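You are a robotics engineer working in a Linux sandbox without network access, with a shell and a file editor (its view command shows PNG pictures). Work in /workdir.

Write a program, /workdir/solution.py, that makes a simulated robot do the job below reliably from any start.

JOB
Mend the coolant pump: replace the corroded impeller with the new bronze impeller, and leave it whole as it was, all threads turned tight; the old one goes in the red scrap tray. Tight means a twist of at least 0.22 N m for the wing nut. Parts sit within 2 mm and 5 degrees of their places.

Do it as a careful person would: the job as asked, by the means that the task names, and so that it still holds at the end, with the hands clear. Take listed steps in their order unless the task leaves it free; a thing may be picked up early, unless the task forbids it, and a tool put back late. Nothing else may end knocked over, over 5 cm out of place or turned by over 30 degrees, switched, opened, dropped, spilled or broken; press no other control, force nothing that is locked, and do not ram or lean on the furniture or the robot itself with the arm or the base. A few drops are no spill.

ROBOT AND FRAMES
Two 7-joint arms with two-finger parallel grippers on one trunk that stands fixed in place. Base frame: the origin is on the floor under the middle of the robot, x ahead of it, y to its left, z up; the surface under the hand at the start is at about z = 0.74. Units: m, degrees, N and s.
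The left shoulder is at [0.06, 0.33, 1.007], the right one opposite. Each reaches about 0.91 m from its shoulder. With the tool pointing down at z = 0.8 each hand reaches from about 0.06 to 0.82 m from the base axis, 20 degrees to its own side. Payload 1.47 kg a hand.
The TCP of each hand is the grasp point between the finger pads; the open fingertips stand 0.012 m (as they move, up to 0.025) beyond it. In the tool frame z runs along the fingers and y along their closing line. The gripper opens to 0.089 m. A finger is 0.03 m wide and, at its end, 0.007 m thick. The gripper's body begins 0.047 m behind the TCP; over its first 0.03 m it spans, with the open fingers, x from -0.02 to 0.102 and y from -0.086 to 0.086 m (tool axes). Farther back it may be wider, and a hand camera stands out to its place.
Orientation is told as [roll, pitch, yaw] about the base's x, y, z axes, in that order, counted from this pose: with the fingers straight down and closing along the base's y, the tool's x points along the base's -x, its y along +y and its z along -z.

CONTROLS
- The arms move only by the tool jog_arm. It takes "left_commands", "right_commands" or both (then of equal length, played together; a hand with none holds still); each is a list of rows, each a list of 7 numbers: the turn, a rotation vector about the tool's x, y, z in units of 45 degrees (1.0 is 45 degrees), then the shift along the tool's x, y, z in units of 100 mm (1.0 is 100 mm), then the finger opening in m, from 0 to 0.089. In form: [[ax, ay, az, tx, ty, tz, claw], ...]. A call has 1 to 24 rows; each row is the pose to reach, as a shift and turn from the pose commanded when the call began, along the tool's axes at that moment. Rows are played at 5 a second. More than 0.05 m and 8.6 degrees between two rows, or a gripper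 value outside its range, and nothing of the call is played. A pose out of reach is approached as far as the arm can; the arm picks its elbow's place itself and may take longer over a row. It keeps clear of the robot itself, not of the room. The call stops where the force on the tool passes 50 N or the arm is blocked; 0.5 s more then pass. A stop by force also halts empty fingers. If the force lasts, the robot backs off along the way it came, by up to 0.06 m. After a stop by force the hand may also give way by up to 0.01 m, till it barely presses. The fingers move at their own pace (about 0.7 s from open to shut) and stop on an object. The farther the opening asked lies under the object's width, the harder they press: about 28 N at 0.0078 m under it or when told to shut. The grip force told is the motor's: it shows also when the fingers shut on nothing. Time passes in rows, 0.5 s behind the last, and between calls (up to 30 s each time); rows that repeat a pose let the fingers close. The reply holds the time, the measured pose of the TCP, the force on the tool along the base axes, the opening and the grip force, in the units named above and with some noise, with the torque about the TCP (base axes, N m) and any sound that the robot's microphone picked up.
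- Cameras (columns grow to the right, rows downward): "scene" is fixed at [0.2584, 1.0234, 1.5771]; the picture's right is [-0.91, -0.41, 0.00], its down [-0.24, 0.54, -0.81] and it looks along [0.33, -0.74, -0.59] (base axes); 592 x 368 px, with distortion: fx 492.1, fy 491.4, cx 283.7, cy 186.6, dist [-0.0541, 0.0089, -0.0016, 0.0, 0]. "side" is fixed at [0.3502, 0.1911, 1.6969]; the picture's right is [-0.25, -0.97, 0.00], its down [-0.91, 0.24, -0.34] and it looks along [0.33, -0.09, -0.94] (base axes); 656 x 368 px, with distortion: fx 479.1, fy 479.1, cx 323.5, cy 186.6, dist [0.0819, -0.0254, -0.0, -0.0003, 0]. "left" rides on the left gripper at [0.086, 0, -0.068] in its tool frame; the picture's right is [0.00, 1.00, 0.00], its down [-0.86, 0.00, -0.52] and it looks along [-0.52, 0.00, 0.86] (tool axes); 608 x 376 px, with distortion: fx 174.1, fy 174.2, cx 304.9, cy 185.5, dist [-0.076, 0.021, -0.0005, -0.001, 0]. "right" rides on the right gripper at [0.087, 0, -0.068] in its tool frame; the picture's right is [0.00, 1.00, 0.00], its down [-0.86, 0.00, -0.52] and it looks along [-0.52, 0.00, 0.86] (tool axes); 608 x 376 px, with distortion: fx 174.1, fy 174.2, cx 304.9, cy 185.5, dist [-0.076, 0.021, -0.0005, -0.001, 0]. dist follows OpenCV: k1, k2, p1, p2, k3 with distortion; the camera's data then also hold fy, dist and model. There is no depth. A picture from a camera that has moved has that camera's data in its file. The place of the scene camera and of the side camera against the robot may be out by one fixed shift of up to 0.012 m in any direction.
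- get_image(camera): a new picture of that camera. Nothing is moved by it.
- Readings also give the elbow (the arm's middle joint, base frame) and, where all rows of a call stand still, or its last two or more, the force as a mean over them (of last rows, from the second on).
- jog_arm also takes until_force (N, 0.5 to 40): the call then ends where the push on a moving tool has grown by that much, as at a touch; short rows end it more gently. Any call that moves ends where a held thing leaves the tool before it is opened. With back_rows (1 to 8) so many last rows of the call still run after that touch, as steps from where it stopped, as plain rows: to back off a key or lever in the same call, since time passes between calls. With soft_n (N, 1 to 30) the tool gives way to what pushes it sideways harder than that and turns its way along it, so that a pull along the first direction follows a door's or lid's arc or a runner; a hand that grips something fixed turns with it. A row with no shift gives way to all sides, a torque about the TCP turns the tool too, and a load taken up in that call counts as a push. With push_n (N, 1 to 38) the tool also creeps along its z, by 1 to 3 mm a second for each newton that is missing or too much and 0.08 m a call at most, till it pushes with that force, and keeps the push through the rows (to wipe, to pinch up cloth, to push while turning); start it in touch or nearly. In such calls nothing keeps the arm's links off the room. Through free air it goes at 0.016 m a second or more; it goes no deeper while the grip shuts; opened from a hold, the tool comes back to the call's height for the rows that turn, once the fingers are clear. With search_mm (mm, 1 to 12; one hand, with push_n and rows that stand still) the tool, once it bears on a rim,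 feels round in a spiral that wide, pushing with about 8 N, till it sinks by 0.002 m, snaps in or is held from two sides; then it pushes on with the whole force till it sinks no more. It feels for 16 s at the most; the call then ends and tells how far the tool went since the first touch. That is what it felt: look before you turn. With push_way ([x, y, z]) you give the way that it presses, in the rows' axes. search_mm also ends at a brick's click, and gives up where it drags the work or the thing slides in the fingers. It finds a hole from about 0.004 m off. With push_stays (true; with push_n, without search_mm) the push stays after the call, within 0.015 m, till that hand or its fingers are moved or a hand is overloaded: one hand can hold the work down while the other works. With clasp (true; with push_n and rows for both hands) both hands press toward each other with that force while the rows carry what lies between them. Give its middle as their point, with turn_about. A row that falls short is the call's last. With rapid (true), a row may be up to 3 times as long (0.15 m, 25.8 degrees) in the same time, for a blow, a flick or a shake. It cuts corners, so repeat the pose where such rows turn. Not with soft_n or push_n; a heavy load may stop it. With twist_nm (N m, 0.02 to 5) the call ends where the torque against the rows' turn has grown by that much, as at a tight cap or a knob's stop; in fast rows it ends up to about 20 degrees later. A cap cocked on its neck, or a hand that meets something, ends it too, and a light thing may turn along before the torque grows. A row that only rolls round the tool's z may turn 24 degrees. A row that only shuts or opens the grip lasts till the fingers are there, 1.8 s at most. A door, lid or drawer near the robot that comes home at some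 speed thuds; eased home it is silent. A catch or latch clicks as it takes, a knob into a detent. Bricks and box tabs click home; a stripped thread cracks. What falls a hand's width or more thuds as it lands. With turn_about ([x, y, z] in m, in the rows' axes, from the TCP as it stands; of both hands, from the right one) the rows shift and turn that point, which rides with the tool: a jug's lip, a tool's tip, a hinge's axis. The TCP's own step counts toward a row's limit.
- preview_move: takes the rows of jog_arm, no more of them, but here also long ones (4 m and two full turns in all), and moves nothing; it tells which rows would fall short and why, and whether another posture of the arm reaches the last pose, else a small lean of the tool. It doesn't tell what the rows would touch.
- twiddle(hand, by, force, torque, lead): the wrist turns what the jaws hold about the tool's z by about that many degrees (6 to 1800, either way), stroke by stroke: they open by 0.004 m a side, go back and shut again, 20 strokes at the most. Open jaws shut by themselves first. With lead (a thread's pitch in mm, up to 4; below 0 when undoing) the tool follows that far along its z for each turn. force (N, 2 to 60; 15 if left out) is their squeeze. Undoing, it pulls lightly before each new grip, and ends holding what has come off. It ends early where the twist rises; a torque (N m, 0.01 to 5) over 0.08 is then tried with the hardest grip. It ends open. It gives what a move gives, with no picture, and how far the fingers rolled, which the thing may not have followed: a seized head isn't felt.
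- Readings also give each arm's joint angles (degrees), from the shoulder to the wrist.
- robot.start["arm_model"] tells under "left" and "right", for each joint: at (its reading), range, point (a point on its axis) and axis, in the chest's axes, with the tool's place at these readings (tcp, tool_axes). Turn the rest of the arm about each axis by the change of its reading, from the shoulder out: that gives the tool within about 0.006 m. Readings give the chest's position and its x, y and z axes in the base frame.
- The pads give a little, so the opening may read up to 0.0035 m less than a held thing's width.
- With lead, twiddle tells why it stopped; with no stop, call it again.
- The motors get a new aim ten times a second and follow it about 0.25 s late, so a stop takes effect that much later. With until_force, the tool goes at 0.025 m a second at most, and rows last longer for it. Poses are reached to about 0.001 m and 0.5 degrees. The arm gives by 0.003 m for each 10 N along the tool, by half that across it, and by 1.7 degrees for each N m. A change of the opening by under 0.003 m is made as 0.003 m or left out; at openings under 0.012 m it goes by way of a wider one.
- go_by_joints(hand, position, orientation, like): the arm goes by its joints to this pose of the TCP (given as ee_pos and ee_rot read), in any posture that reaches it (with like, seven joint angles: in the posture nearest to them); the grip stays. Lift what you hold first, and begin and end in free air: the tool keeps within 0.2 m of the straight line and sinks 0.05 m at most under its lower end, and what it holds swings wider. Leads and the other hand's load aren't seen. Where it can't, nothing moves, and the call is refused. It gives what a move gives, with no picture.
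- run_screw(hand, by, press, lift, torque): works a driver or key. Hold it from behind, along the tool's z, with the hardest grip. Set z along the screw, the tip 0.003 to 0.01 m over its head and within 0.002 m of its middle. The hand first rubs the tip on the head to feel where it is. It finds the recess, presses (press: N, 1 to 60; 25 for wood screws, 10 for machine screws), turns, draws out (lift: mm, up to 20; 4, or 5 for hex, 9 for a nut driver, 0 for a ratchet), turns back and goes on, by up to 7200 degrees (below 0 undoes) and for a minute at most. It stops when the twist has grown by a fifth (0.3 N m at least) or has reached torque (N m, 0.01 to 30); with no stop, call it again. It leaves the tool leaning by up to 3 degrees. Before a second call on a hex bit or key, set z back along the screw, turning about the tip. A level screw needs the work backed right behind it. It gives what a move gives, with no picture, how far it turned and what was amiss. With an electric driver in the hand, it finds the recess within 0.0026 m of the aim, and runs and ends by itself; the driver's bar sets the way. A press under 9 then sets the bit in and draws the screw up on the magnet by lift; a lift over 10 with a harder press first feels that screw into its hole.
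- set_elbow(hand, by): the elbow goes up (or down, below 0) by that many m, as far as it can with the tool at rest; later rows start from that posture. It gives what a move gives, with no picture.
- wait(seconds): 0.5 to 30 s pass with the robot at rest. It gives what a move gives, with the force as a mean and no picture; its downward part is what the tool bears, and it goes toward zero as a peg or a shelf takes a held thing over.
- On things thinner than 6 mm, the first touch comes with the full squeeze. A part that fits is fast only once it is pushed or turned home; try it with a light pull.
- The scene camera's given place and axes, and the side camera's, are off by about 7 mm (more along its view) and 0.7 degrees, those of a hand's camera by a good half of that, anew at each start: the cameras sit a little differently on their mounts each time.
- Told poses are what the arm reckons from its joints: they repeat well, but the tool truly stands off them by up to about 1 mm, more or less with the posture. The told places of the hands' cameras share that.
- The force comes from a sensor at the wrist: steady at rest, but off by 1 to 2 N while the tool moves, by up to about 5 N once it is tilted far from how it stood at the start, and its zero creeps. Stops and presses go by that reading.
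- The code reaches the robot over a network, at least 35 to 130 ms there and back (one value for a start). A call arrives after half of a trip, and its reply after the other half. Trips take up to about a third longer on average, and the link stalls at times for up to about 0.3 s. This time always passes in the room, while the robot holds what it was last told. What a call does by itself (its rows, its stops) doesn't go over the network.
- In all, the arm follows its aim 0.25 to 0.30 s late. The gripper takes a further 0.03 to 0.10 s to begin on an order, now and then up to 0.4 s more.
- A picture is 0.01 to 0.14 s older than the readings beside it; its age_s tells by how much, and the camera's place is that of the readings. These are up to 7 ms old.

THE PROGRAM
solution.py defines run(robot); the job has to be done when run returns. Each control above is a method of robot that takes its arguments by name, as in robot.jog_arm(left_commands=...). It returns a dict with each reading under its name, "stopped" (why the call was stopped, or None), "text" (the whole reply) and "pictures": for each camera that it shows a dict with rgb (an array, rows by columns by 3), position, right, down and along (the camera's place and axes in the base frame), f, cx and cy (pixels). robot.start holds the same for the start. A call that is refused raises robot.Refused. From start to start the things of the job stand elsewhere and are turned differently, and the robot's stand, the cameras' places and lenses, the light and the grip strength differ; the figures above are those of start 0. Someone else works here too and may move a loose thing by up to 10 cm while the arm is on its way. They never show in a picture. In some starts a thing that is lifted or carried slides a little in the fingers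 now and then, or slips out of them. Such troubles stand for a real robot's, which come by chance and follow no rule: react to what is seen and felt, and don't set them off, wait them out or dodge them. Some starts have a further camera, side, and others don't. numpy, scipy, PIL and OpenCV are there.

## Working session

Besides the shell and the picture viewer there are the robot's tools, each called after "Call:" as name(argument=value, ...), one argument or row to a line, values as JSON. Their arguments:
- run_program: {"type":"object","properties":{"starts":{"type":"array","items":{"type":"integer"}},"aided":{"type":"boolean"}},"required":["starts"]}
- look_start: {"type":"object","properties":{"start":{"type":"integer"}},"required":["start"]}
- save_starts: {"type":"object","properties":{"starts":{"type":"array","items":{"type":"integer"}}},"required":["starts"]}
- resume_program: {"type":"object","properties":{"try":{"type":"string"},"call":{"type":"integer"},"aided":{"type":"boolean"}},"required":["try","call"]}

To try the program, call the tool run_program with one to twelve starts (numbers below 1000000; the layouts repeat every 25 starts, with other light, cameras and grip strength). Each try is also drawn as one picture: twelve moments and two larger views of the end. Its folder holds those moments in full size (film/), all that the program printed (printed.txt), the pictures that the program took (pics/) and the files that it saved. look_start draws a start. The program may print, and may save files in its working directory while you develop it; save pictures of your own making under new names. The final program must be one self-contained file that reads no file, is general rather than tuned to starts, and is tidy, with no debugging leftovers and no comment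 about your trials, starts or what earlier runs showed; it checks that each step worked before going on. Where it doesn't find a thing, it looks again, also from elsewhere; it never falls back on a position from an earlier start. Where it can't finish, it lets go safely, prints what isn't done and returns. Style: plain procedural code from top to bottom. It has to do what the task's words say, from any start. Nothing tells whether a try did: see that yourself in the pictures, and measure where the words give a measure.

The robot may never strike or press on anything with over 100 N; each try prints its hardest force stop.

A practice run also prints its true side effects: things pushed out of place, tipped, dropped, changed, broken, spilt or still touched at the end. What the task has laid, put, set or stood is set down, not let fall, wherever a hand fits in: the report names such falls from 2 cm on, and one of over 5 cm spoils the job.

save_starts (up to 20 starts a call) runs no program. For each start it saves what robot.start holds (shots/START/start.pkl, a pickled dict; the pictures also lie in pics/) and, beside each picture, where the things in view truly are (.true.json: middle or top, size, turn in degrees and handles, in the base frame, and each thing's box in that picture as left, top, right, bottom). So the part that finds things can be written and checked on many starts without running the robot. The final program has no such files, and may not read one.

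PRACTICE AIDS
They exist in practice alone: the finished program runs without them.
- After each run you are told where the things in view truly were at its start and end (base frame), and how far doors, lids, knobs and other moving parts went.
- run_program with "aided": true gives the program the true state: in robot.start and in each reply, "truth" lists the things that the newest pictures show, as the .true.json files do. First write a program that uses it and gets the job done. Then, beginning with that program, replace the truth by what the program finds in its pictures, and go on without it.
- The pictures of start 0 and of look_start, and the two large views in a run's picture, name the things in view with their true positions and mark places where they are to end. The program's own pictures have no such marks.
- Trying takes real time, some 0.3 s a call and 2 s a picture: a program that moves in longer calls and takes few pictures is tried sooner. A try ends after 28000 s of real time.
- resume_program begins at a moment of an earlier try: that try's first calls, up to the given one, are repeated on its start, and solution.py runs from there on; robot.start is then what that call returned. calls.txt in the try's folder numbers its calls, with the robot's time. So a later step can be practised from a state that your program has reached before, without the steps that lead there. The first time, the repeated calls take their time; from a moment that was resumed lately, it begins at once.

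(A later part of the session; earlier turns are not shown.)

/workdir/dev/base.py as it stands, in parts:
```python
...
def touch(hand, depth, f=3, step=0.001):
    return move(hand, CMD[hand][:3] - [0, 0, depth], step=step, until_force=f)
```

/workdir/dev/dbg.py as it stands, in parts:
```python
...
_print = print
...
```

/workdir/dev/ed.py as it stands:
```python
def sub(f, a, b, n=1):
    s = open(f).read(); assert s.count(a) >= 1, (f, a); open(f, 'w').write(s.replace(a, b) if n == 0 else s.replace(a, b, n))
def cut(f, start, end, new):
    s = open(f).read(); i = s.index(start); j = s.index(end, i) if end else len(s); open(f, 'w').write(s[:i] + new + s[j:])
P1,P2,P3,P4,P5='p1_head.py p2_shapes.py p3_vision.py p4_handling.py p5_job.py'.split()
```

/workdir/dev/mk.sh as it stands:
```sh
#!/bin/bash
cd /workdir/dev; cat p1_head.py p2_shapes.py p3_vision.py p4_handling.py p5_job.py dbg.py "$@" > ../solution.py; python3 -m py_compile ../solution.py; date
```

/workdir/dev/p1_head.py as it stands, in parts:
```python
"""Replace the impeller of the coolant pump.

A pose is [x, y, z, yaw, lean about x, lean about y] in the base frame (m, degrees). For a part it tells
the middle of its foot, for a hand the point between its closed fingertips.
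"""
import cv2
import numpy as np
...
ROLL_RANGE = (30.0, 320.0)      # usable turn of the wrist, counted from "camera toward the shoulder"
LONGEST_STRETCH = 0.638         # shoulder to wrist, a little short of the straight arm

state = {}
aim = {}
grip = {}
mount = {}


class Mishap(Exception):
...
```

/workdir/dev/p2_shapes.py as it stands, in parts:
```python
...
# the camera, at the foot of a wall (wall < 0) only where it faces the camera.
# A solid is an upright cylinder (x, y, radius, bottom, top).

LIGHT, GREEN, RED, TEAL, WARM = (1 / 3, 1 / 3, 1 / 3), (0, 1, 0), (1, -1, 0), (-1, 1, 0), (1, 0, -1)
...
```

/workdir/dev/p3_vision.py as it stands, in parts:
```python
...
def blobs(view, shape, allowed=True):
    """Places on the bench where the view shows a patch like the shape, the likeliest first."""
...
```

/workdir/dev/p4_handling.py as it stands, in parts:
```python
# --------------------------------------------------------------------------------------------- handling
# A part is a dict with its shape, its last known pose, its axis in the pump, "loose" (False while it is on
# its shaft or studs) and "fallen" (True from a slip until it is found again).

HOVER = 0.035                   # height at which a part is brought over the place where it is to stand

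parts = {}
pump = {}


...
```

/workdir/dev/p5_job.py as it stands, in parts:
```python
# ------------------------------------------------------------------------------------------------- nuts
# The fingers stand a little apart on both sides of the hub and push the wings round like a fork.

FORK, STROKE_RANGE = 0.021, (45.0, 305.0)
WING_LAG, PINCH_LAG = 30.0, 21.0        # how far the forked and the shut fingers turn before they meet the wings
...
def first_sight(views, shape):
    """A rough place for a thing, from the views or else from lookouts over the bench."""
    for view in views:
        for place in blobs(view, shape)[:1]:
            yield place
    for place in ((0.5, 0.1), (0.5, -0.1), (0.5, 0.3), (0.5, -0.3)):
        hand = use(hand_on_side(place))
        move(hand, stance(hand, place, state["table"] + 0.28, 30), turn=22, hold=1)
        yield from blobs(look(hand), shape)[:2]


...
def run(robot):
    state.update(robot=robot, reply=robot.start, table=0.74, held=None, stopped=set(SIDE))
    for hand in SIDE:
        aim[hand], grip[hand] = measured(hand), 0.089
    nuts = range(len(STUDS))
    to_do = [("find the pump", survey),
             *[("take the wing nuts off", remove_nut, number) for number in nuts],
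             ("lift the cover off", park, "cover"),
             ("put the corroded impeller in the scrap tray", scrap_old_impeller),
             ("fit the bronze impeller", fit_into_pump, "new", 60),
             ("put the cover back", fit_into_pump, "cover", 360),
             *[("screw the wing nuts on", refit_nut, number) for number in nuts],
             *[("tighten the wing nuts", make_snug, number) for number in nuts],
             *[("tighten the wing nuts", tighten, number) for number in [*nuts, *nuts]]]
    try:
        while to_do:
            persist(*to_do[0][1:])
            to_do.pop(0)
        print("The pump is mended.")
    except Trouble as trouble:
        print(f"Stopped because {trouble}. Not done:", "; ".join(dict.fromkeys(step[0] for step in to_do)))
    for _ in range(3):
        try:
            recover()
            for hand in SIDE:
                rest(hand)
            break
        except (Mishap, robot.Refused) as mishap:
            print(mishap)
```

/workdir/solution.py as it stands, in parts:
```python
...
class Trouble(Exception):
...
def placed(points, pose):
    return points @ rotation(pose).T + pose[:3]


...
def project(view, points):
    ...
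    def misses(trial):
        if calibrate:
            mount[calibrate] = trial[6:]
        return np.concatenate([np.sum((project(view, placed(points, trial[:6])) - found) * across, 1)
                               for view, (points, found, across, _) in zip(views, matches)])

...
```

```bash
cd /workdir/dev; python3 - <<'EOF'
exec(open('ed.py').read())
sub(P1, '''"""Replace the impeller of the coolant pump.

A pose is''', '''"""Replace the impeller of the coolant pump.

Things are found by fitting their outlines to the pictures of the hand cameras, and heights are confirmed by touch.
Each step of the job (see run) checks its outcome, and is begun again if it went wrong.

A pose is''')
sub(P1, '''LONGEST_STRETCH = 0.638         # shoulder to wrist, a little short of the straight arm

state = {}
aim = {}
grip = {}
mount = {}
''', '''LONGEST_STRETCH = 0.638         # shoulder to wrist, a little short of the straight arm
ROUGH_TABLE = 0.74              # height of the bench, until it has been measured

state = {}                      # the robot, its last reply, what is held, and what is known of the bench
aim = {}                        # by hand: the commanded pose
grip = {}                       # by hand: the commanded opening
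mount = {}                      # by hand: the shift and turn of its camera against the told place
''')
sub(P5, "table=0.74, held=None", "table=ROUGH_TABLE, held=None")
sub(P2, '''# A solid is an upright cylinder (x, y, radius, bottom, top).
''', '''# A solid is an upright cylinder (x, y, radius, bottom, top). Beside its edges and solids, a shape tells:
#   period: the turn after which it looks the same     paint, level: its colour, and the height where that shows
#   rise: how unsure its height is                     least: the share of its edges that must be seen
#   width: what the fingers read when they hold it     opening, grip_height: how the fingers go for it
#   seat: the height of its foot in the pump           entry: how far it slides down its shaft or studs
#   other_hand: what speaks against taking it with the hand that is farther from the pump
''')
sub(P4, '''# A part is a dict with its shape, its last known pose, its axis in the pump, "loose" (False while it is on
# its shaft or studs) and "fallen" (True from a slip until it is found again).
''', '''# A part is a dict with its shape, its last known pose, its axis in the pump, "loose" (False while it is on
# its shaft or studs), "in_hand" (its pose in the fingers), "blocked" (yaws at which the fingers met something)
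# and "fallen" (the hand that has to look for it, from a slip until it is found again).
''')
sub(P4, '''parts = {}
pump = {}
''', '''parts = {}                      # by name; the nuts by the number of their stud
pump = {}                       # by hand: the pose of the pump as that hand has measured it
''')
sub(P5, '''# The fingers stand a little apart on both sides of the hub and push the wings round like a fork.
''', '''# The fingers stand a little apart on both sides of the hub and push the wings round like a fork.
# A nut is "doubtful" while it is not known how far down its thread it is, and "snug" once it bears on the cover.
''')
sub(P5, '''        for place in blobs(view, shape)[:1]:
            yield place
''', '''        yield from blobs(view, shape)[:1]
''')
EOF
cat > final.sh <<'EOF'
#!/bin/bash
cd /workdir/dev; cat p1_head.py p2_shapes.py p3_vision.py p4_handling.py p5_job.py > ../solution.py; python3 -m py_compile ../solution.py; awk 'length>120' ../solution.py; wc -l ../solution.py; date
EOF
chmod +x final.sh; ./final.sh; mkdir -p bak9; cp p?_*.py bak9; grep -n -B3 "^# ---" ../solution.py | cut -c1-100; grep -n -i -E "open\(|pickle|truth|debug|trial|start [0-9]" ../solution.py
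```

```text
1273 ../solution.py
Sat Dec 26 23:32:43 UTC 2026
10-import numpy as np
11-from scipy.spatial.transform import Rotation
12-
13:# -----------------------------------------------------------------------------------------------
--
205-    """Whether the wrist has swung through its straight position, from where it cannot turn as p
206-    return reading(hand, "joint angles")[5] < 0
207-
208:# ----------------------------------------------------------------------------------------------
--
334-    """The ways in which a thing may lie, the upright one first."""
335-    return FORMS.get(shape["name"], [shape])
336-
337:# ----------------------------------------------------------------------------------------------
--
544-               for by, count in ((0, 1), (15, 6), (30, 10), (45, 12), (60, 12)) for direction in
545-    return [mounted(pose_of(0, 0, -shape["level"]), middle) for middle in middles]
546-
547:# --------------------------------------------------------------------------------------------- 
--
987-        move(hand, at_height(aim[hand], tool_for(part, raised(seat, entry + 0.008))[2]), step=0.
988-    raise Mishap(f"the {part['shape']['name']} does not go home")
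989-
990:# ----------------------------------------------------------------------------------------------
--
1126-        raise Mishap("a wing nut is not tight yet")
1127-
1128-
1129:# ---------------------------------------------------------------------------------------------
468:    def misses(trial):
470:            mount[calibrate] = trial[6:]
471:        return np.concatenate([np.sum((project(view, placed(points, trial[:6])) - found) * across, 1)
```

```bash
cd /workdir/dev; python3 - <<'EOF'
exec(open('ed.py').read())
for f in (P2,P3,P4,P5):
    s=open(f).read().lstrip('\n'); open(f,'w').write('\n\n'+s)
sub(P3, '''    def misses(trial):
        if calibrate:
            mount[calibrate] = trial[6:]
        return np.concatenate([np.sum((project(view, placed(points, trial[:6])) - found) * across, 1)''', '''    def misses(guess):
        if calibrate:
            mount[calibrate] = guess[6:]
        return np.concatenate([np.sum((project(view, placed(points, guess[:6])) - found) * across, 1)''')
EOF
./final.sh; cp p?_*.py bak9; cp ../solution.py bak9/solution.py
```

```text
1277 ../solution.py
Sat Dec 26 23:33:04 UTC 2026
```

Call:
run_program(
  starts=[173,174,175,176,177,178,179,180,181,182,183,184],
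)

```text
start 173: the program ran to its end; ended at 940 s after 478 calls; force stops 0; side effects: none; picture: runs/045_start173/film.png
truly, at the start (base frame, m): bronze impeller middle [0.508, 0.199, 0.754], turned -121.0 degrees; pump cover middle [0.621, 0.08, 0.824], turned -90.0 degrees; wing nut middle [0.676, 0.08, 0.822], turned -90.0 degrees; wing nut middle [0.577, 0.137, 0.822], turned -90.0 degrees; wing nut middle [0.577, 0.023, 0.822], turned -90.0 degrees; corroded impeller middle [0.61, 0.08, 0.797], turned -90.0 degrees; scrap top [0.696, -0.2, 0.744], turned -71.0 degrees
truly, at the end (base frame, m): bronze impeller middle [0.61, 0.08, 0.797], turned 148.0 degrees; pump cover middle [0.622, 0.08, 0.824], turned -90.0 degrees; wing nut middle [0.676, 0.08, 0.822], turned 152.0 degrees; wing nut middle [0.577, 0.137, 0.822], turned 79.0 degrees; wing nut middle [0.577, 0.023, 0.822], turned 170.0 degrees; corroded impeller middle [0.696, -0.199, 0.758], turned -91.0 degrees; scrap top [0.696, -0.2, 0.744], turned -71.0 degrees
the bronze impeller slipped out of the fingers; trying again
The pump is mended.

start 174: the program ran to its end; ended at 896 s after 452 calls; force stops 0; side effects: none; picture: runs/045_start174/film.png
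truly, at the start (base frame, m): bronze impeller middle [0.672, 0.3, 0.754], turned 103.0 degrees; pump cover middle [0.621, 0.08, 0.824], turned -90.0 degrees; wing nut middle [0.676, 0.08, 0.822], turned -90.0 degrees; wing nut middle [0.577, 0.137, 0.822], turned -90.0 degrees; wing nut middle [0.577, 0.023, 0.822], turned -90.0 degrees; corroded impeller middle [0.61, 0.08, 0.797], turned -90.0 degrees; scrap top [0.531, -0.19, 0.744], turned -53.0 degrees; red scrap tray middle [0.531, -0.19, 0.755], turned -53.0 degrees
truly, at the end (base frame, m): bronze impeller middle [0.61, 0.08, 0.797], turned 90.0 degrees; pump cover middle [0.622, 0.08, 0.824], turned -90.0 degrees; wing nut middle [0.676, 0.08, 0.822], turned 157.0 degrees; wing nut middle [0.577, 0.137, 0.822], turned 70.0 degrees; wing nut middle [0.577, 0.023, 0.822], turned 174.0 degrees; corroded impeller middle [0.531, -0.189, 0.758], turned -133.0 degrees; scrap top [0.531, -0.19, 0.744], turned -53.0 degrees; red scrap tray middle [0.531, -0.19, 0.755], turned -53.0 degrees
The pump is mended.

start 175: the program ran to its end; ended at 912 s after 453 calls; force stops 0; side effects: none; picture: runs/045_start175/film.png
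truly, at the start (base frame, m): bronze impeller middle [0.712, 0.372, 0.754], turned -107.0 degrees; pump cover middle [0.671, 0.13, 0.824], turned -90.0 degrees; wing nut middle [0.726, 0.13, 0.822], turned -90.0 degrees; wing nut middle [0.627, 0.187, 0.822], turned -90.0 degrees; wing nut middle [0.627, 0.073, 0.822], turned -90.0 degrees; corroded impeller middle [0.66, 0.13, 0.797], turned -90.0 degrees; scrap top [0.677, -0.083, 0.744], turned -102.0 degrees
truly, at the end (base frame, m): bronze impeller middle [0.66, 0.13, 0.797], turned -150.0 degrees; pump cover middle [0.672, 0.13, 0.824], turned -90.0 degrees; wing nut middle [0.726, 0.13, 0.822], turned 160.0 degrees; wing nut middle [0.627, 0.187, 0.822], turned 86.0 degrees; wing nut middle [0.627, 0.073, 0.822], turned 176.0 degrees; corroded impeller middle [0.683, -0.084, 0.758], turned -112.0 degrees; scrap top [0.677, -0.083, 0.744], turned -102.0 degrees
The pump is mended.

start 176: the program ran to its end; ended at 933 s after 465 calls; force stops 0; side effects: none; picture: runs/045_start176/film.png
truly, at the start (base frame, m): bronze impeller middle [0.637, 0.302, 0.754], turned -11.0 degrees; pump cover middle [0.671, 0.13, 0.824], turned -90.0 degrees; wing nut middle [0.726, 0.13, 0.822], turned -90.0 degrees; wing nut middle [0.627, 0.187, 0.822], turned -90.0 degrees; wing nut middle [0.627, 0.073, 0.822], turned -90.0 degrees; corroded impeller middle [0.66, 0.13, 0.797], turned -90.0 degrees; scrap top [0.589, -0.033, 0.744], turned -83.0 degrees; red scrap tray middle [0.589, -0.033, 0.755], turned -83.0 degrees
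truly, at the end (base frame, m): bronze impeller middle [0.66, 0.131, 0.797], turned -30.0 degrees; pump cover middle [0.671, 0.13, 0.824], turned -90.0 degrees; wing nut middle [0.726, 0.13, 0.822], turned 165.0 degrees; wing nut middle [0.627, 0.187, 0.822], turned 80.0 degrees; wing nut middle [0.627, 0.073, 0.822], turned 175.0 degrees; corroded impeller middle [0.592, -0.032, 0.758], turned -111.0 degrees; scrap top [0.589, -0.033, 0.744], turned -83.0 degrees
The pump is mended.

start 177: the program ran to its end; ended at 989 s after 483 calls; force stops 0; side effects: none; picture: runs/045_start177/film.png
truly, at the start (base frame, m): bronze impeller middle [0.612, 0.16, 0.754], turned -44.0 degrees; pump cover middle [0.622, -0.02, 0.824], turned -90.0 degrees; wing nut middle [0.676, -0.02, 0.822], turned -90.0 degrees; wing nut middle [0.577, 0.037, 0.822], turned -90.0 degrees; wing nut middle [0.577, -0.077, 0.822], turned -90.0 degrees; corroded impeller middle [0.61, -0.02, 0.797], turned -90.0 degrees; scrap top [0.71, -0.244, 0.744], turned -96.0 degrees
truly, at the end (base frame, m): bronze impeller middle [0.61, -0.02, 0.797], turned -30.0 degrees; pump cover middle [0.621, -0.02, 0.824], turned -90.0 degrees; wing nut middle [0.676, -0.02, 0.822], turned 130.0 degrees; wing nut middle [0.577, 0.037, 0.822], turned 110.0 degrees; wing nut middle [0.577, -0.077, 0.822], turned -152.0 degrees; corroded impeller middle [0.711, -0.245, 0.758], turned -76.0 degrees; scrap top [0.71, -0.244, 0.744], turned -96.0 degrees
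the bronze impeller slipped out of the fingers; trying again
The pump is mended.

start 178: the program ran to its end; ended at 953 s after 461 calls; force stops 0; side effects: none; picture: runs/045_start178/film.png
truly, at the start (base frame, m): bronze impeller middle [0.527, 0.133, 0.754], turned -95.0 degrees; pump cover middle [0.672, -0.07, 0.824], turned -90.0 degrees; wing nut middle [0.726, -0.07, 0.822], turned -90.0 degrees; wing nut middle [0.627, -0.013, 0.822], turned -90.0 degrees; wing nut middle [0.627, -0.127, 0.822], turned -90.0 degrees; corroded impeller middle [0.66, -0.07, 0.797], turned -90.0 degrees; scrap top [0.688, -0.251, 0.744], turned -95.0 degrees
truly, at the end (base frame, m): bronze impeller middle [0.66, -0.07, 0.797], turned -149.0 degrees; pump cover middle [0.672, -0.069, 0.824], turned -90.0 degrees; wing nut middle [0.726, -0.07, 0.822], turned -7.0 degrees; wing nut middle [0.627, -0.013, 0.822], turned -68.0 degrees; wing nut middle [0.627, -0.127, 0.822], turned -152.0 degrees; corroded impeller middle [0.69, -0.251, 0.758], turned -96.0 degrees; scrap top [0.688, -0.251, 0.744], turned -95.0 degrees
The pump is mended.

start 179: the program ran to its end; ended at 917 s after 453 calls; force stops 0; side effects: none; picture: runs/045_start179/film.png
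truly, at the start (base frame, m): bronze impeller middle [0.737, -0.015, 0.754], turned -109.0 degrees; pump cover middle [0.622, -0.07, 0.824], turned -90.0 degrees; wing nut middle [0.676, -0.07, 0.822], turned -90.0 degrees; wing nut middle [0.577, -0.013, 0.822], turned -90.0 degrees; wing nut middle [0.577, -0.127, 0.822], turned -90.0 degrees; corroded impeller middle [0.61, -0.07, 0.797], turned -90.0 degrees; scrap top [0.638, -0.288, 0.744], turned -114.0 degrees; red scrap tray middle [0.638, -0.288, 0.755], turned -114.0 degrees
truly, at the end (base frame, m): bronze impeller middle [0.61, -0.07, 0.797], turned 29.0 degrees; pump cover middle [0.622, -0.07, 0.824], turned -90.0 degrees; wing nut middle [0.676, -0.07, 0.822], turned 130.0 degrees; wing nut middle [0.577, -0.013, 0.822], turned 110.0 degrees; wing nut middle [0.577, -0.127, 0.822], turned -155.0 degrees; corroded impeller middle [0.641, -0.29, 0.758], turned -96.0 degrees; scrap top [0.638, -0.288, 0.744], turned -114.0 degrees
The pump is mended.

start 180: the program ran to its end; ended at 1003 s after 498 calls; force stops 0; side effects: none; picture: runs/045_start180/film.png
truly, at the start (base frame, m): bronze impeller middle [0.706, 0.14, 0.754], turned -150.0 degrees; pump cover middle [0.672, -0.02, 0.824], turned -90.0 degrees; wing nut middle [0.726, -0.02, 0.822], turned -90.0 degrees; wing nut middle [0.627, 0.037, 0.822], turned -90.0 degrees; wing nut middle [0.627, -0.077, 0.822], turned -90.0 degrees; corroded impeller middle [0.66, -0.02, 0.797], turned -90.0 degrees; scrap top [0.681, -0.258, 0.744], turned -78.0 degrees
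truly, at the end (base frame, m): bronze impeller middle [0.66, -0.02, 0.797], turned -150.0 degrees; pump cover middle [0.671, -0.019, 0.824], turned -90.0 degrees; wing nut middle [0.726, -0.02, 0.822], turned -11.0 degrees; wing nut middle [0.627, 0.037, 0.822], turned 113.0 degrees; wing nut middle [0.627, -0.077, 0.822], turned -143.0 degrees; corroded impeller middle [0.681, -0.258, 0.758], turned -99.0 degrees; scrap top [0.681, -0.258, 0.744], turned -78.0 degrees
a wing nut turns too hard; trying again
The pump is mended.

start 181: the program ran to its end; ended at 1305 s after 662 calls; force stops 0; side effects: none; picture: runs/045_start181/film.png
truly, at the start (base frame, m): bronze impeller middle [0.725, -0.04, 0.754], turned -110.0 degrees; pump cover middle [0.621, -0.02, 0.824], turned -90.0 degrees; wing nut middle [0.676, -0.02, 0.822], turned -90.0 degrees; wing nut middle [0.577, 0.037, 0.822], turned -90.0 degrees; wing nut middle [0.577, -0.077, 0.822], turned -90.0 degrees; corroded impeller middle [0.61, -0.02, 0.797], turned -90.0 degrees; scrap top [0.612, -0.251, 0.744], turned -102.0 degrees
truly, at the end (base frame, m): bronze impeller middle [0.61, -0.02, 0.797], turned 29.0 degrees; pump cover middle [0.622, -0.021, 0.824], turned -90.0 degrees; wing nut middle [0.676, -0.02, 0.822], turned 137.0 degrees; wing nut middle [0.577, 0.037, 0.822], turned 111.0 degrees; wing nut middle [0.577, -0.077, 0.822], turned -145.0 degrees; corroded impeller middle [0.613, -0.253, 0.758], turned -92.0 degrees; scrap top [0.612, -0.251, 0.744], turned -102.0 degrees; red scrap tray middle [0.612, -0.251, 0.755], turned -102.0 degrees
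the wing nut slipped out of the fingers; trying again
the bronze impeller does not go home; trying again
the wing nut slipped out of the fingers; trying again
a wing nut does not stand yet; trying again
The pump is mended.

start 182: the program ran to its end; ended at 960 s after 455 calls; force stops 0; side effects: none; picture: runs/045_start182/film.png
truly, at the start (base frame, m): bronze impeller middle [0.68, 0.21, 0.754], turned -72.0 degrees; pump cover middle [0.621, 0.08, 0.824], turned -90.0 degrees; wing nut middle [0.676, 0.08, 0.822], turned -90.0 degrees; wing nut middle [0.577, 0.137, 0.822], turned -90.0 degrees; wing nut middle [0.577, 0.023, 0.822], turned -90.0 degrees; corroded impeller middle [0.61, 0.08, 0.797], turned -90.0 degrees; scrap top [0.607, -0.238, 0.744], turned -67.0 degrees; red scrap tray middle [0.607, -0.238, 0.755], turned -67.0 degrees
truly, at the end (base frame, m): bronze impeller middle [0.61, 0.08, 0.797], turned -90.0 degrees; pump cover middle [0.622, 0.08, 0.824], turned -90.0 degrees; wing nut middle [0.676, 0.08, 0.822], turned 150.0 degrees; wing nut middle [0.577, 0.137, 0.822], turned 87.0 degrees; wing nut middle [0.577, 0.023, 0.822], turned 175.0 degrees; corroded impeller middle [0.606, -0.237, 0.758], turned -95.0 degrees; scrap top [0.607, -0.238, 0.744], turned -67.0 degrees; red scrap tray middle [0.607, -0.238, 0.755], turned -67.0 degrees
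The pump is mended.

start 183: the program ran to its end; ended at 932 s after 461 calls; force stops 0; side effects: none; picture: runs/045_start183/film.png
truly, at the start (base frame, m): bronze impeller middle [0.423, 0.23, 0.754], turned 29.0 degrees; pump cover middle [0.621, 0.08, 0.824], turned -90.0 degrees; wing nut middle [0.676, 0.08, 0.822], turned -90.0 degrees; wing nut middle [0.577, 0.137, 0.822], turned -90.0 degrees; wing nut middle [0.577, 0.023, 0.822], turned -90.0 degrees; corroded impeller middle [0.61, 0.08, 0.797], turned -90.0 degrees; scrap top [0.64, -0.2, 0.744], turned -81.0 degrees; red scrap tray middle [0.64, -0.2, 0.755], turned -81.0 degrees
truly, at the end (base frame, m): bronze impeller middle [0.61, 0.08, 0.797], turned 30.0 degrees; pump cover middle [0.621, 0.08, 0.824], turned -90.0 degrees; wing nut middle [0.676, 0.08, 0.822], turned 152.0 degrees; wing nut middle [0.577, 0.137, 0.822], turned 75.0 degrees; wing nut middle [0.577, 0.023, 0.822], turned 172.0 degrees; corroded impeller middle [0.638, -0.2, 0.758], turned -91.0 degrees; scrap top [0.64, -0.2, 0.744], turned -81.0 degrees
The pump is mended.

start 184: the program ran to its end; ended at 1128 s after 568 calls; force stops 0; side effects: none; picture: runs/045_start184/film.png
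truly, at the start (base frame, m): bronze impeller middle [0.59, 0.204, 0.754], turned -75.0 degrees; pump cover middle [0.621, 0.03, 0.824], turned -90.0 degrees; wing nut middle [0.676, 0.03, 0.822], turned -90.0 degrees; wing nut middle [0.577, 0.087, 0.822], turned -90.0 degrees; wing nut middle [0.577, -0.027, 0.822], turned -90.0 degrees; corroded impeller middle [0.61, 0.03, 0.797], turned -90.0 degrees; scrap top [0.651, -0.287, 0.744], turned -79.0 degrees
truly, at the end (base frame, m): bronze impeller middle [0.61, 0.03, 0.797], turned -90.0 degrees; pump cover middle [0.621, 0.03, 0.824], turned -90.0 degrees; wing nut middle [0.676, 0.03, 0.822], turned 150.0 degrees; wing nut middle [0.577, 0.087, 0.822], turned 17.0 degrees; wing nut middle [0.577, -0.027, 0.822], turned 177.0 degrees; corroded impeller middle [0.653, -0.287, 0.758], turned -89.0 degrees; scrap top [0.651, -0.287, 0.744], turned -79.0 degrees
the wing nut slipped out of the fingers; trying again
a wing nut does not stand yet; trying again
The pump is mended.
```

View /workdir/runs/045_start181/film.png

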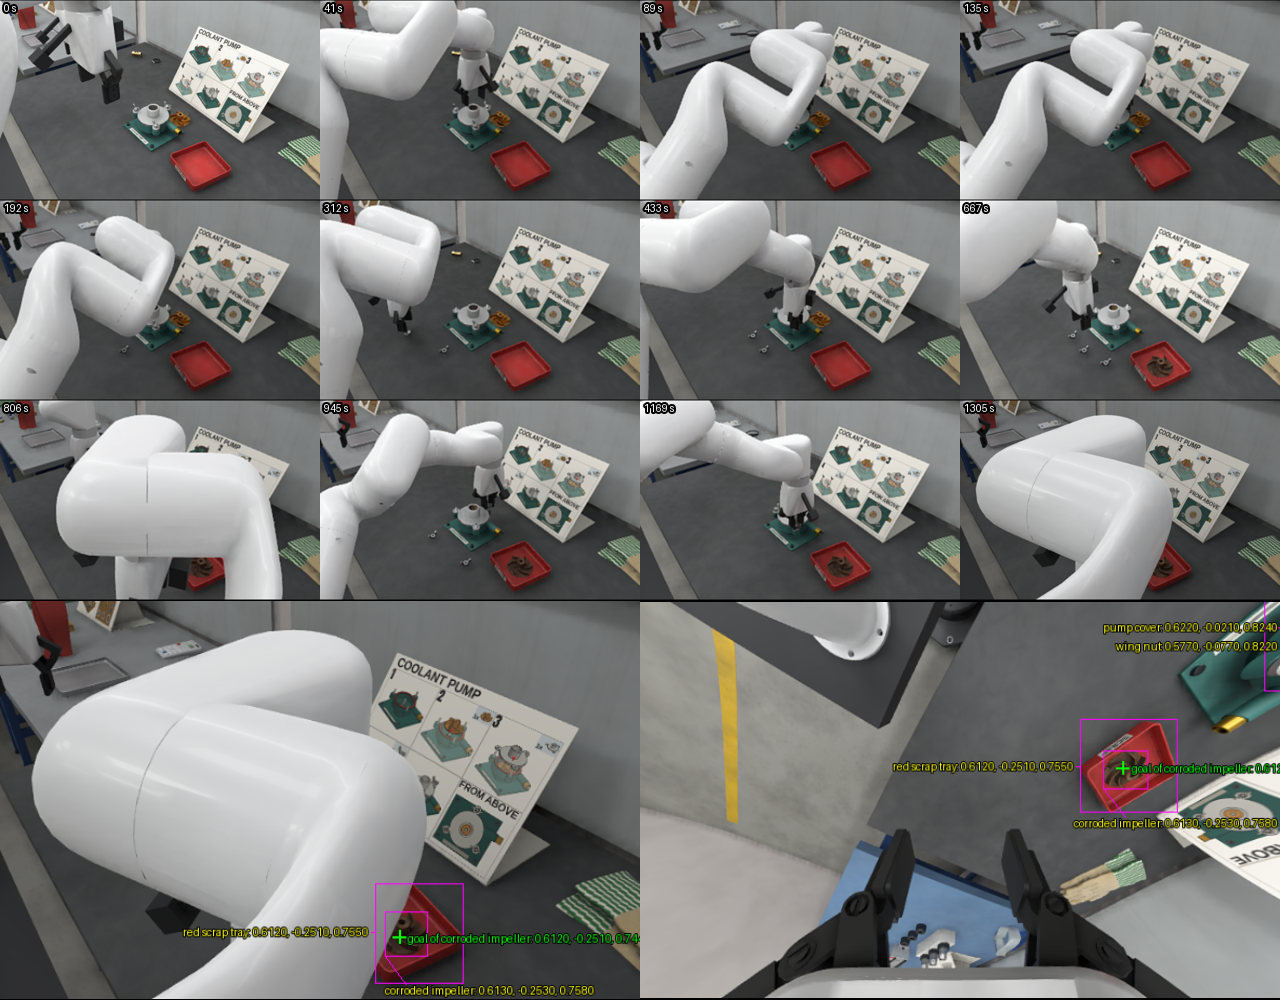

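```bash
cd /workdir/runs; sed -n 28,60p 045_start180/calls.txt | tr '\n' ';'; echo; cat 045_start180/printed.txt; ls 045_start180/pics | tr '\n' ' '; for d in 04[0-4]_start*; do grep -E "spin [0-9]+ " $d/log.txt | grep -c True; done | sort | uniq -c
```

```text
28 44.4 s jog_arm;29 45.4 s jog_arm;30 47.6 s jog_arm;31 50.9 s jog_arm;32 51.8 s jog_arm;33 52.7 s go_by_joints;34 53.5 s jog_arm;35 55.5 s jog_arm;36 58.3 s jog_arm;37 59.3 s jog_arm;38 60.6 s jog_arm;39 61.6 s jog_arm;40 63.0 s jog_arm;41 64.8 s jog_arm;42 65.7 s jog_arm;43 66.5 s go_by_joints;44 67.4 s jog_arm;45 67.5 s get_image;46 69.4 s jog_arm;47 70.2 s jog_arm;48 70.3 s get_image;49 72.2 s jog_arm;50 73.0 s jog_arm;51 73.2 s get_image;52 75.3 s jog_arm;53 76.3 s jog_arm;54 77.2 s jog_arm;55 79.1 s jog_arm;56 81.7 s jog_arm;57 87.4 s jog_arm;58 93.3 s jog_arm;59 98.8 s jog_arm;60 104.8 s jog_arm;
a wing nut turns too hard; trying again
The pump is mended.
000_left.json 000_left.png 000_right.json 000_right.png 000_scene.json 000_scene.png 000_side.json 000_side.png 003_left.json 003_left.png 007_left.json 007_left.png 009_left.json 009_left.png 012_left.json 012_left.png 014_left.json 014_left.png 025_right.json 025_right.png 027_right.json 027_right.png 029_right.json 029_right.png 032_right.json 032_right.png 055_right.json 055_right.png 059_right.json 059_right.png 062_right.json 062_right.png 108_right.json 108_right.png 155_right.json 155_right.png 200_right.json 200_right.png 218_right.json 218_right.png 238_right.json 238_right.png 246_right.json 246_right.png 253_left.json 253_left.png 264_left.json 264_left.png 272_left.json 272_left.png 279_right.json 279_right.png 289_right.json 289_right.png 296_right.json 296_right.png 301_right.json 301_right.png 305_right.json 305_right.png 308_right.json 308_right.png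 311_right.json 311_right.png 315_right.json 315_right.png 326_right.json 326_right.png 358_right.json 358_right.png 368_right.json 368_right.png 398_right.json 398_right.png 403_right.json 403_right.png 413_right.json 413_right.png      60 0
```

```bash
cd /workdir/dev; ./mk.sh
```

```text
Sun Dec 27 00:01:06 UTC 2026
```

Call:
run_program(
  starts=[180,181,185,186,187,188,189,190,191,192,193,197],
)

```text
start 180: the program ran to its end; ended at 984 s after 478 calls; force stops 0; side effects: none; picture: runs/046_start180/film.png
truly, at the start (base frame, m): bronze impeller middle [0.706, 0.14, 0.754], turned -150.0 degrees; pump cover middle [0.672, -0.02, 0.824], turned -90.0 degrees; wing nut middle [0.726, -0.02, 0.822], turned -90.0 degrees; wing nut middle [0.627, 0.037, 0.822], turned -90.0 degrees; wing nut middle [0.627, -0.077, 0.822], turned -90.0 degrees; corroded impeller middle [0.66, -0.02, 0.797], turned -90.0 degrees; scrap top [0.681, -0.258, 0.744], turned -78.0 degrees
truly, at the end (base frame, m): bronze impeller middle [0.66, -0.02, 0.797], turned -150.0 degrees; pump cover middle [0.671, -0.019, 0.824], turned -90.0 degrees; wing nut middle [0.726, -0.02, 0.822], turned 179.0 degrees; wing nut middle [0.627, 0.037, 0.822], turned 117.0 degrees; wing nut middle [0.627, -0.077, 0.822], turned -131.0 degrees; corroded impeller middle [0.681, -0.258, 0.758], turned -102.0 degrees; scrap top [0.681, -0.258, 0.744], turned -78.0 degrees
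the wing nut slipped out of the fingers; trying again
The pump is mended.

start 181: the program ran to its end; ended at 954 s after 475 calls; force stops 0; side effects: none; picture: runs/046_start181/film.png
truly, at the start (base frame, m): bronze impeller middle [0.725, -0.04, 0.754], turned -110.0 degrees; pump cover middle [0.621, -0.02, 0.824], turned -90.0 degrees; wing nut middle [0.676, -0.02, 0.822], turned -90.0 degrees; wing nut middle [0.577, 0.037, 0.822], turned -90.0 degrees; wing nut middle [0.577, -0.077, 0.822], turned -90.0 degrees; corroded impeller middle [0.61, -0.02, 0.797], turned -90.0 degrees; scrap top [0.612, -0.251, 0.744], turned -102.0 degrees
truly, at the end (base frame, m): bronze impeller middle [0.61, -0.02, 0.797], turned 30.0 degrees; pump cover middle [0.622, -0.021, 0.824], turned -90.0 degrees; wing nut middle [0.676, -0.02, 0.822], turned 130.0 degrees; wing nut middle [0.577, 0.037, 0.822], turned 111.0 degrees; wing nut middle [0.577, -0.077, 0.822], turned -147.0 degrees; corroded impeller middle [0.612, -0.252, 0.758], turned -94.0 degrees; scrap top [0.612, -0.251, 0.744], turned -102.0 degrees; red scrap tray middle [0.612, -0.251, 0.755], turned -102.0 degrees
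the cover slipped out of the fingers; trying again
The pump is mended.

start 185: the program ran to its end; ended at 925 s after 455 calls; force stops 0; side effects: none; picture: runs/046_start185/film.png
truly, at the start (base frame, m): bronze impeller middle [0.595, 0.103, 0.754], turned 59.0 degrees; pump cover middle [0.622, -0.07, 0.824], turned -90.0 degrees; wing nut middle [0.676, -0.07, 0.822], turned -90.0 degrees; wing nut middle [0.577, -0.013, 0.822], turned -90.0 degrees; wing nut middle [0.577, -0.127, 0.822], turned -90.0 degrees; corroded impeller middle [0.61, -0.07, 0.797], turned -90.0 degrees; scrap top [0.601, -0.283, 0.744], turned -62.0 degrees; red scrap tray middle [0.601, -0.283, 0.755], turned -62.0 degrees
truly, at the end (base frame, m): bronze impeller middle [0.61, -0.069, 0.797], turned 29.0 degrees; pump cover middle [0.622, -0.069, 0.824], turned -90.0 degrees; wing nut middle [0.676, -0.07, 0.822], turned 128.0 degrees; wing nut middle [0.577, -0.013, 0.822], turned 116.0 degrees; wing nut middle [0.577, -0.127, 0.822], turned -146.0 degrees; corroded impeller middle [0.602, -0.283, 0.758], turned -92.0 degrees; scrap top [0.601, -0.283, 0.744], turned -62.0 degrees; red scrap tray middle [0.601, -0.283, 0.755], turned -62.0 degrees
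The pump is mended.

start 186: the program ran to its end; ended at 934 s after 459 calls; force stops 0; side effects: none; picture: runs/046_start186/film.png
truly, at the start (base frame, m): bronze impeller middle [0.71, 0.232, 0.754], turned 53.0 degrees; pump cover middle [0.621, 0.08, 0.824], turned -90.0 degrees; wing nut middle [0.676, 0.08, 0.822], turned -90.0 degrees; wing nut middle [0.577, 0.137, 0.822], turned -90.0 degrees; wing nut middle [0.577, 0.023, 0.822], turned -90.0 degrees; corroded impeller middle [0.61, 0.08, 0.797], turned -90.0 degrees; scrap top [0.534, -0.203, 0.744], turned -105.0 degrees; red scrap tray middle [0.534, -0.203, 0.755], turned -105.0 degrees
truly, at the end (base frame, m): bronze impeller middle [0.61, 0.08, 0.797], turned 30.0 degrees; pump cover middle [0.622, 0.08, 0.824], turned -91.0 degrees; wing nut middle [0.676, 0.08, 0.822], turned 153.0 degrees; wing nut middle [0.577, 0.137, 0.822], turned 80.0 degrees; wing nut middle [0.577, 0.023, 0.822], turned 177.0 degrees; corroded impeller middle [0.539, -0.205, 0.758], turned -125.0 degrees; scrap top [0.534, -0.203, 0.744], turned -105.0 degrees; red scrap tray middle [0.534, -0.203, 0.755], turned -105.0 degrees
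The pump is mended.

start 187: the program ran to its end; ended at 941 s after 451 calls; force stops 0; side effects: none; picture: runs/046_start187/film.png
truly, at the start (base frame, m): bronze impeller middle [0.816, 0.27, 0.754], turned -81.0 degrees; pump cover middle [0.671, 0.08, 0.824], turned -90.0 degrees; wing nut middle [0.726, 0.08, 0.822], turned -90.0 degrees; wing nut middle [0.627, 0.137, 0.822], turned -90.0 degrees; wing nut middle [0.627, 0.023, 0.822], turned -90.0 degrees; corroded impeller middle [0.66, 0.08, 0.797], turned -90.0 degrees; scrap top [0.556, -0.115, 0.744], turned -61.0 degrees; red scrap tray middle [0.556, -0.115, 0.755], turned -61.0 degrees
truly, at the end (base frame, m): bronze impeller middle [0.66, 0.08, 0.797], turned 150.0 degrees; pump cover middle [0.672, 0.08, 0.824], turned -90.0 degrees; wing nut middle [0.726, 0.08, 0.822], turned 153.0 degrees; wing nut middle [0.627, 0.137, 0.822], turned 83.0 degrees; wing nut middle [0.627, 0.023, 0.822], turned 176.0 degrees; corroded impeller middle [0.557, -0.116, 0.758], turned -119.0 degrees; scrap top [0.556, -0.115, 0.744], turned -61.0 degrees
The pump is mended.

start 188: the program ran to its end; ended at 923 s after 451 calls; force stops 0; side effects: none; picture: runs/046_start188/film.png
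truly, at the start (base frame, m): bronze impeller middle [0.63, 0.234, 0.754], turned 111.0 degrees; pump cover middle [0.621, 0.03, 0.824], turned -90.0 degrees; wing nut middle [0.676, 0.03, 0.822], turned -90.0 degrees; wing nut middle [0.577, 0.087, 0.822], turned -90.0 degrees; wing nut middle [0.577, -0.027, 0.822], turned -90.0 degrees; corroded impeller middle [0.61, 0.03, 0.797], turned -90.0 degrees; scrap top [0.508, -0.192, 0.744], turned -84.0 degrees; red scrap tray middle [0.508, -0.192, 0.755], turned -84.0 degrees
truly, at the end (base frame, m): bronze impeller middle [0.61, 0.03, 0.797], turned 91.0 degrees; pump cover middle [0.622, 0.031, 0.824], turned -90.0 degrees; wing nut middle [0.676, 0.03, 0.822], turned 153.0 degrees; wing nut middle [0.577, 0.087, 0.822], turned 87.0 degrees; wing nut middle [0.577, -0.027, 0.822], turned 173.0 degrees; corroded impeller middle [0.509, -0.192, 0.758], turned -124.0 degrees; scrap top [0.508, -0.192, 0.744], turned -84.0 degrees; red scrap tray middle [0.508, -0.192, 0.755], turned -84.0 degrees
The pump is mended.

start 189: the program ran to its end; ended at 982 s after 476 calls; force stops 0; side effects: none; picture: runs/046_start189/film.png
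truly, at the start (base frame, m): bronze impeller middle [0.763, 0.211, 0.754], turned 147.0 degrees; pump cover middle [0.671, 0.03, 0.824], turned -90.0 degrees; wing nut middle [0.726, 0.03, 0.822], turned -90.0 degrees; wing nut middle [0.627, 0.087, 0.822], turned -90.0 degrees; wing nut middle [0.627, -0.027, 0.822], turned -90.0 degrees; corroded impeller middle [0.66, 0.03, 0.797], turned -90.0 degrees; scrap top [0.61, -0.188, 0.744], turned -83.0 degrees; red scrap tray middle [0.61, -0.188, 0.755], turned -83.0 degrees
truly, at the end (base frame, m): bronze impeller middle [0.66, 0.031, 0.797], turned 150.0 degrees; pump cover middle [0.671, 0.03, 0.824], turned -90.0 degrees; wing nut middle [0.726, 0.03, 0.822], turned 150.0 degrees; wing nut middle [0.627, 0.087, 0.822], turned 78.0 degrees; wing nut middle [0.627, -0.027, 0.822], turned 169.0 degrees; corroded impeller middle [0.614, -0.188, 0.758], turned -93.0 degrees; scrap top [0.61, -0.188, 0.744], turned -83.0 degrees
the cover slipped out of the fingers; trying again
The pump is mended.

start 190: the program ran to its end; ended at 938 s after 454 calls; force stops 0; side effects: none; picture: runs/046_start190/film.png
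truly, at the start (base frame, m): bronze impeller middle [0.476, 0.366, 0.754], turned -99.0 degrees; pump cover middle [0.621, 0.13, 0.824], turned -90.0 degrees; wing nut middle [0.676, 0.13, 0.822], turned -90.0 degrees; wing nut middle [0.577, 0.187, 0.822], turned -90.0 degrees; wing nut middle [0.577, 0.073, 0.822], turned -90.0 degrees; corroded impeller middle [0.61, 0.13, 0.797], turned -90.0 degrees; scrap top [0.539, -0.156, 0.744], turned -75.0 degrees; red scrap tray middle [0.539, -0.156, 0.755], turned -75.0 degrees
truly, at the end (base frame, m): bronze impeller middle [0.61, 0.13, 0.797], turned -150.0 degrees; pump cover middle [0.622, 0.13, 0.824], turned -90.0 degrees; wing nut middle [0.676, 0.13, 0.822], turned 160.0 degrees; wing nut middle [0.577, 0.187, 0.822], turned 85.0 degrees; wing nut middle [0.577, 0.073, 0.822], turned 172.0 degrees; corroded impeller middle [0.54, -0.157, 0.758], turned -124.0 degrees; scrap top [0.539, -0.156, 0.744], turned -75.0 degrees; red scrap tray middle [0.539, -0.156, 0.755], turned -75.0 degrees
The pump is mended.

start 191: the program ran to its end; ended at 929 s after 456 calls; force stops 0; side effects: none; picture: runs/046_start191/film.png
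truly, at the start (base frame, m): bronze impeller middle [0.766, 0.278, 0.754], turned 38.0 degrees; pump cover middle [0.622, -0.02, 0.824], turned -90.0 degrees; wing nut middle [0.676, -0.02, 0.822], turned -90.0 degrees; wing nut middle [0.577, 0.037, 0.822], turned -90.0 degrees; wing nut middle [0.577, -0.077, 0.822], turned -90.0 degrees; corroded impeller middle [0.61, -0.02, 0.797], turned -90.0 degrees; scrap top [0.6, -0.287, 0.744], turned -121.0 degrees; red scrap tray middle [0.6, -0.287, 0.755], turned -121.0 degrees
truly, at the end (base frame, m): bronze impeller middle [0.61, -0.02, 0.797], turned 30.0 degrees; pump cover middle [0.621, -0.02, 0.824], turned -90.0 degrees; wing nut middle [0.676, -0.02, 0.822], turned 131.0 degrees; wing nut middle [0.577, 0.037, 0.822], turned 110.0 degrees; wing nut middle [0.577, -0.077, 0.822], turned -146.0 degrees; corroded impeller middle [0.603, -0.289, 0.758], turned -102.0 degrees; scrap top [0.6, -0.287, 0.744], turned -121.0 degrees; red scrap tray middle [0.6, -0.287, 0.755], turned -121.0 degrees
The pump is mended.

start 192: the program ran to its end; ended at 923 s after 450 calls; force stops 0; side effects: none; picture: runs/046_start192/film.png
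truly, at the start (base frame, m): bronze impeller middle [0.596, 0.279, 0.754], turned -94.0 degrees; pump cover middle [0.621, 0.03, 0.824], turned -90.0 degrees; wing nut middle [0.676, 0.03, 0.822], turned -90.0 degrees; wing nut middle [0.577, 0.087, 0.822], turned -90.0 degrees; wing nut middle [0.577, -0.027, 0.822], turned -90.0 degrees; corroded impeller middle [0.61, 0.03, 0.797], turned -90.0 degrees; scrap top [0.527, -0.212, 0.744], turned -117.0 degrees; red scrap tray middle [0.527, -0.212, 0.755], turned -117.0 degrees
truly, at the end (base frame, m): bronze impeller middle [0.61, 0.03, 0.797], turned -90.0 degrees; pump cover middle [0.622, 0.031, 0.824], turned -90.0 degrees; wing nut middle [0.676, 0.03, 0.822], turned 155.0 degrees; wing nut middle [0.577, 0.087, 0.822], turned 70.0 degrees; wing nut middle [0.577, -0.027, 0.822], turned 172.0 degrees; corroded impeller middle [0.532, -0.214, 0.758], turned -127.0 degrees; scrap top [0.527, -0.212, 0.744], turned -117.0 degrees; red scrap tray middle [0.527, -0.212, 0.755], turned -117.0 degrees
The pump is mended.

start 193: the program ran to its end; ended at 954 s after 453 calls; force stops 0; side effects: none; picture: runs/046_start193/film.png
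truly, at the start (base frame, m): bronze impeller middle [0.516, 0.033, 0.754], turned 150.0 degrees; pump cover middle [0.672, -0.07, 0.824], turned -90.0 degrees; wing nut middle [0.726, -0.07, 0.822], turned -90.0 degrees; wing nut middle [0.627, -0.013, 0.822], turned -90.0 degrees; wing nut middle [0.627, -0.127, 0.822], turned -90.0 degrees; corroded impeller middle [0.66, -0.07, 0.797], turned -90.0 degrees; scrap top [0.683, -0.389, 0.744], turned -76.0 degrees; red scrap tray middle [0.683, -0.389, 0.755], turned -76.0 degrees
truly, at the end (base frame, m): bronze impeller middle [0.66, -0.069, 0.797], turned 150.0 degrees; pump cover middle [0.672, -0.07, 0.824], turned -90.0 degrees; wing nut middle [0.726, -0.07, 0.822], turned -9.0 degrees; wing nut middle [0.627, -0.013, 0.822], turned 114.0 degrees; wing nut middle [0.627, -0.127, 0.822], turned -158.0 degrees; corroded impeller middle [0.684, -0.389, 0.758], turned -106.0 degrees; scrap top [0.683, -0.389, 0.744], turned -76.0 degrees
The pump is mended.

start 197: the program ran to its end; ended at 941 s after 453 calls; force stops 0; side effects: none; picture: runs/046_start197/film.png
truly, at the start (base frame, m): bronze impeller middle [0.614, 0.125, 0.754], turned -105.0 degrees; pump cover middle [0.672, -0.07, 0.824], turned -90.0 degrees; wing nut middle [0.726, -0.07, 0.822], turned -90.0 degrees; wing nut middle [0.627, -0.013, 0.822], turned -90.0 degrees; wing nut middle [0.627, -0.127, 0.822], turned -90.0 degrees; corroded impeller middle [0.66, -0.07, 0.797], turned -90.0 degrees; scrap top [0.671, -0.372, 0.744], turned -101.0 degrees; red scrap tray middle [0.671, -0.372, 0.755], turned -101.0 degrees
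truly, at the end (base frame, m): bronze impeller middle [0.66, -0.069, 0.797], turned -150.0 degrees; pump cover middle [0.671, -0.07, 0.824], turned -90.0 degrees; wing nut middle [0.726, -0.07, 0.822], turned -12.0 degrees; wing nut middle [0.627, -0.013, 0.822], turned 117.0 degrees; wing nut middle [0.627, -0.127, 0.822], turned -155.0 degrees; corroded impeller middle [0.673, -0.372, 0.758], turned -102.0 degrees; scrap top [0.671, -0.372, 0.744], turned -101.0 degrees
The pump is mended.
```

```bash
cd /workdir/dev; ./final.sh; cmp ../solution.py bak9/solution.py
```

```text
1277 ../solution.py
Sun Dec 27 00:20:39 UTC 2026
```

```bash
cd /workdir/dev; cat > e25.py <<'EOF'
def run(robot):
    _print(robot.start['text'][:1500])
EOF
./mk.sh e25.py
```

```text
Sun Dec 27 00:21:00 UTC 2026
```

Call:
resume_program(
  try="045_start180",
  call=36,
)

```text
start 180: the program ran to its end; ended at 58 s after 0 calls; force stops 0; side effects: pm nut0 is still touched; picture: runs/047_start180/film.png
truly, at the start (base frame, m): bronze impeller middle [0.706, 0.14, 0.754], turned -150.0 degrees; pump cover middle [0.672, -0.02, 0.824], turned -90.0 degrees; wing nut middle [0.726, -0.02, 0.822], turned -90.0 degrees; wing nut middle [0.627, 0.037, 0.822], turned -90.0 degrees; wing nut middle [0.627, -0.077, 0.822], turned -90.0 degrees; corroded impeller middle [0.66, -0.02, 0.797], turned -90.0 degrees; scrap top [0.681, -0.258, 0.744], turned -78.0 degrees
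truly, at the end (base frame, m): bronze impeller middle [0.706, 0.14, 0.754], turned -150.0 degrees; pump cover middle [0.672, -0.02, 0.824], turned -90.0 degrees; wing nut middle [0.726, -0.02, 0.822], turned 27.0 degrees; wing nut middle [0.627, 0.037, 0.822], turned -90.0 degrees; wing nut middle [0.627, -0.077, 0.822], turned -90.0 degrees; corroded impeller middle [0.66, -0.02, 0.797], turned -90.0 degrees; scrap top [0.681, -0.258, 0.744], turned -78.0 degrees; red scrap tray middle [0.681, -0.258, 0.755], turned -78.0 degrees; leaflet middle [0.989, -0.078, 0.873], turned -92.0 degrees
t: 58.3
left_ee_pos: [0.3013, 0.4016, 1.0247]
left_ee_rot: [0.0, 0.1, 56.1]
left_force: [-0.1, -0.1, -0.1]
left_ft_torque: [0.02, -0.01, 0.0]
left_opening: 0.03
left_gripper_force: 0.0
left_joint angles: [25.8, -54.2, -27.9, 143.7, -22.3, 87.3, -114.2]
left_elbow: [-0.119, 0.444, 1.2162]
right_ee_pos: [0.7235, -0.0201, 0.8441]
right_ee_rot: [3.2, 5.1, -122.6]
right_force: [0.6, -0.3, 0.3]
right_ft_torque: [0.03, 0.08, -0.03]
right_opening: 0.0213
right_gripper_force: 0.8
right_joint angles: [18.4, 61.3, 15.7, 46.1, -14.9, 68.1, -27.0]
right_elbow: [0.3219, -0.2279, 1.104]
right joints allow a turn about the tool's z of: [210.0, -150.0]
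chest position: [-0.0003, -0.0001, 1.0071]
chest axes: [[1.0, 0.0, 0.0], [0.0, 1.0, 0.0001], [0.0, -0.0001, 1.0]]
stopped in row 11 (right hand): the held thing left the tool; the commanded pose is now the measured one
```

```bash
cd /workdir/dev; ./final.sh; cmp ../solution.py bak9/solution.py; cd ../runs; sed -n '/STEP remove_nut/,$p' 046_start180/log.txt | head -6 | cut -c1-200; sed -n 30,42p 046_start180/calls.txt | tr '\n' ';'
```

```text
1277 ../solution.py
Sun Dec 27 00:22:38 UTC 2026
  46.6 #29 STEP remove_nut
 136.5 #51   fingers 0.046 r [725.8 -19.1 819.0|-180.0 2.6 -5.2] F [0.0, -0.3, 0.0] T [0.05, -0.01, -0.01] o 0.0455 0.0
 136.5 #51   spin 2415 (1.2,) -> False turned 2415 wing -15 
 136.5 #51       r [725.8 -19.1 819.0|-180.0 2.6 -5.2] F [0.0, -0.3, 0.0] T [0.05, -0.01, -0.01] o 0.0455 0.0
 136.5 #51   plan wing nut [725.1 -19.0 819.8|2325.1 -0.1 -1.2] ('right', '[725.1 -19.0 823.3|-15.0 -1.6 -7.0]', '[512.0 -32.0 743.8|-4.9 -0.5 -6.0]') cpu 0.1
 145.2 #57   fingers 0.000 r [725.6 -19.2 822.9|-14.9 -1.8 -7.2] F [0.4, -0.3, 0.1] T [0.04, 0.06, 0.0] o 0.016 28.1
30 48.9 s jog_arm;31 52.1 s jog_arm;32 53.0 s jog_arm;33 53.9 s go_by_joints;34 54.7 s jog_arm;35 56.6 s jog_arm;36 60.3 s jog_arm;37 66.2 s jog_arm;38 71.6 s jog_arm;39 77.7 s jog_arm;40 83.1 s jog_arm;41 89.0 s jog_arm;42 94.4 s jog_arm;
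```

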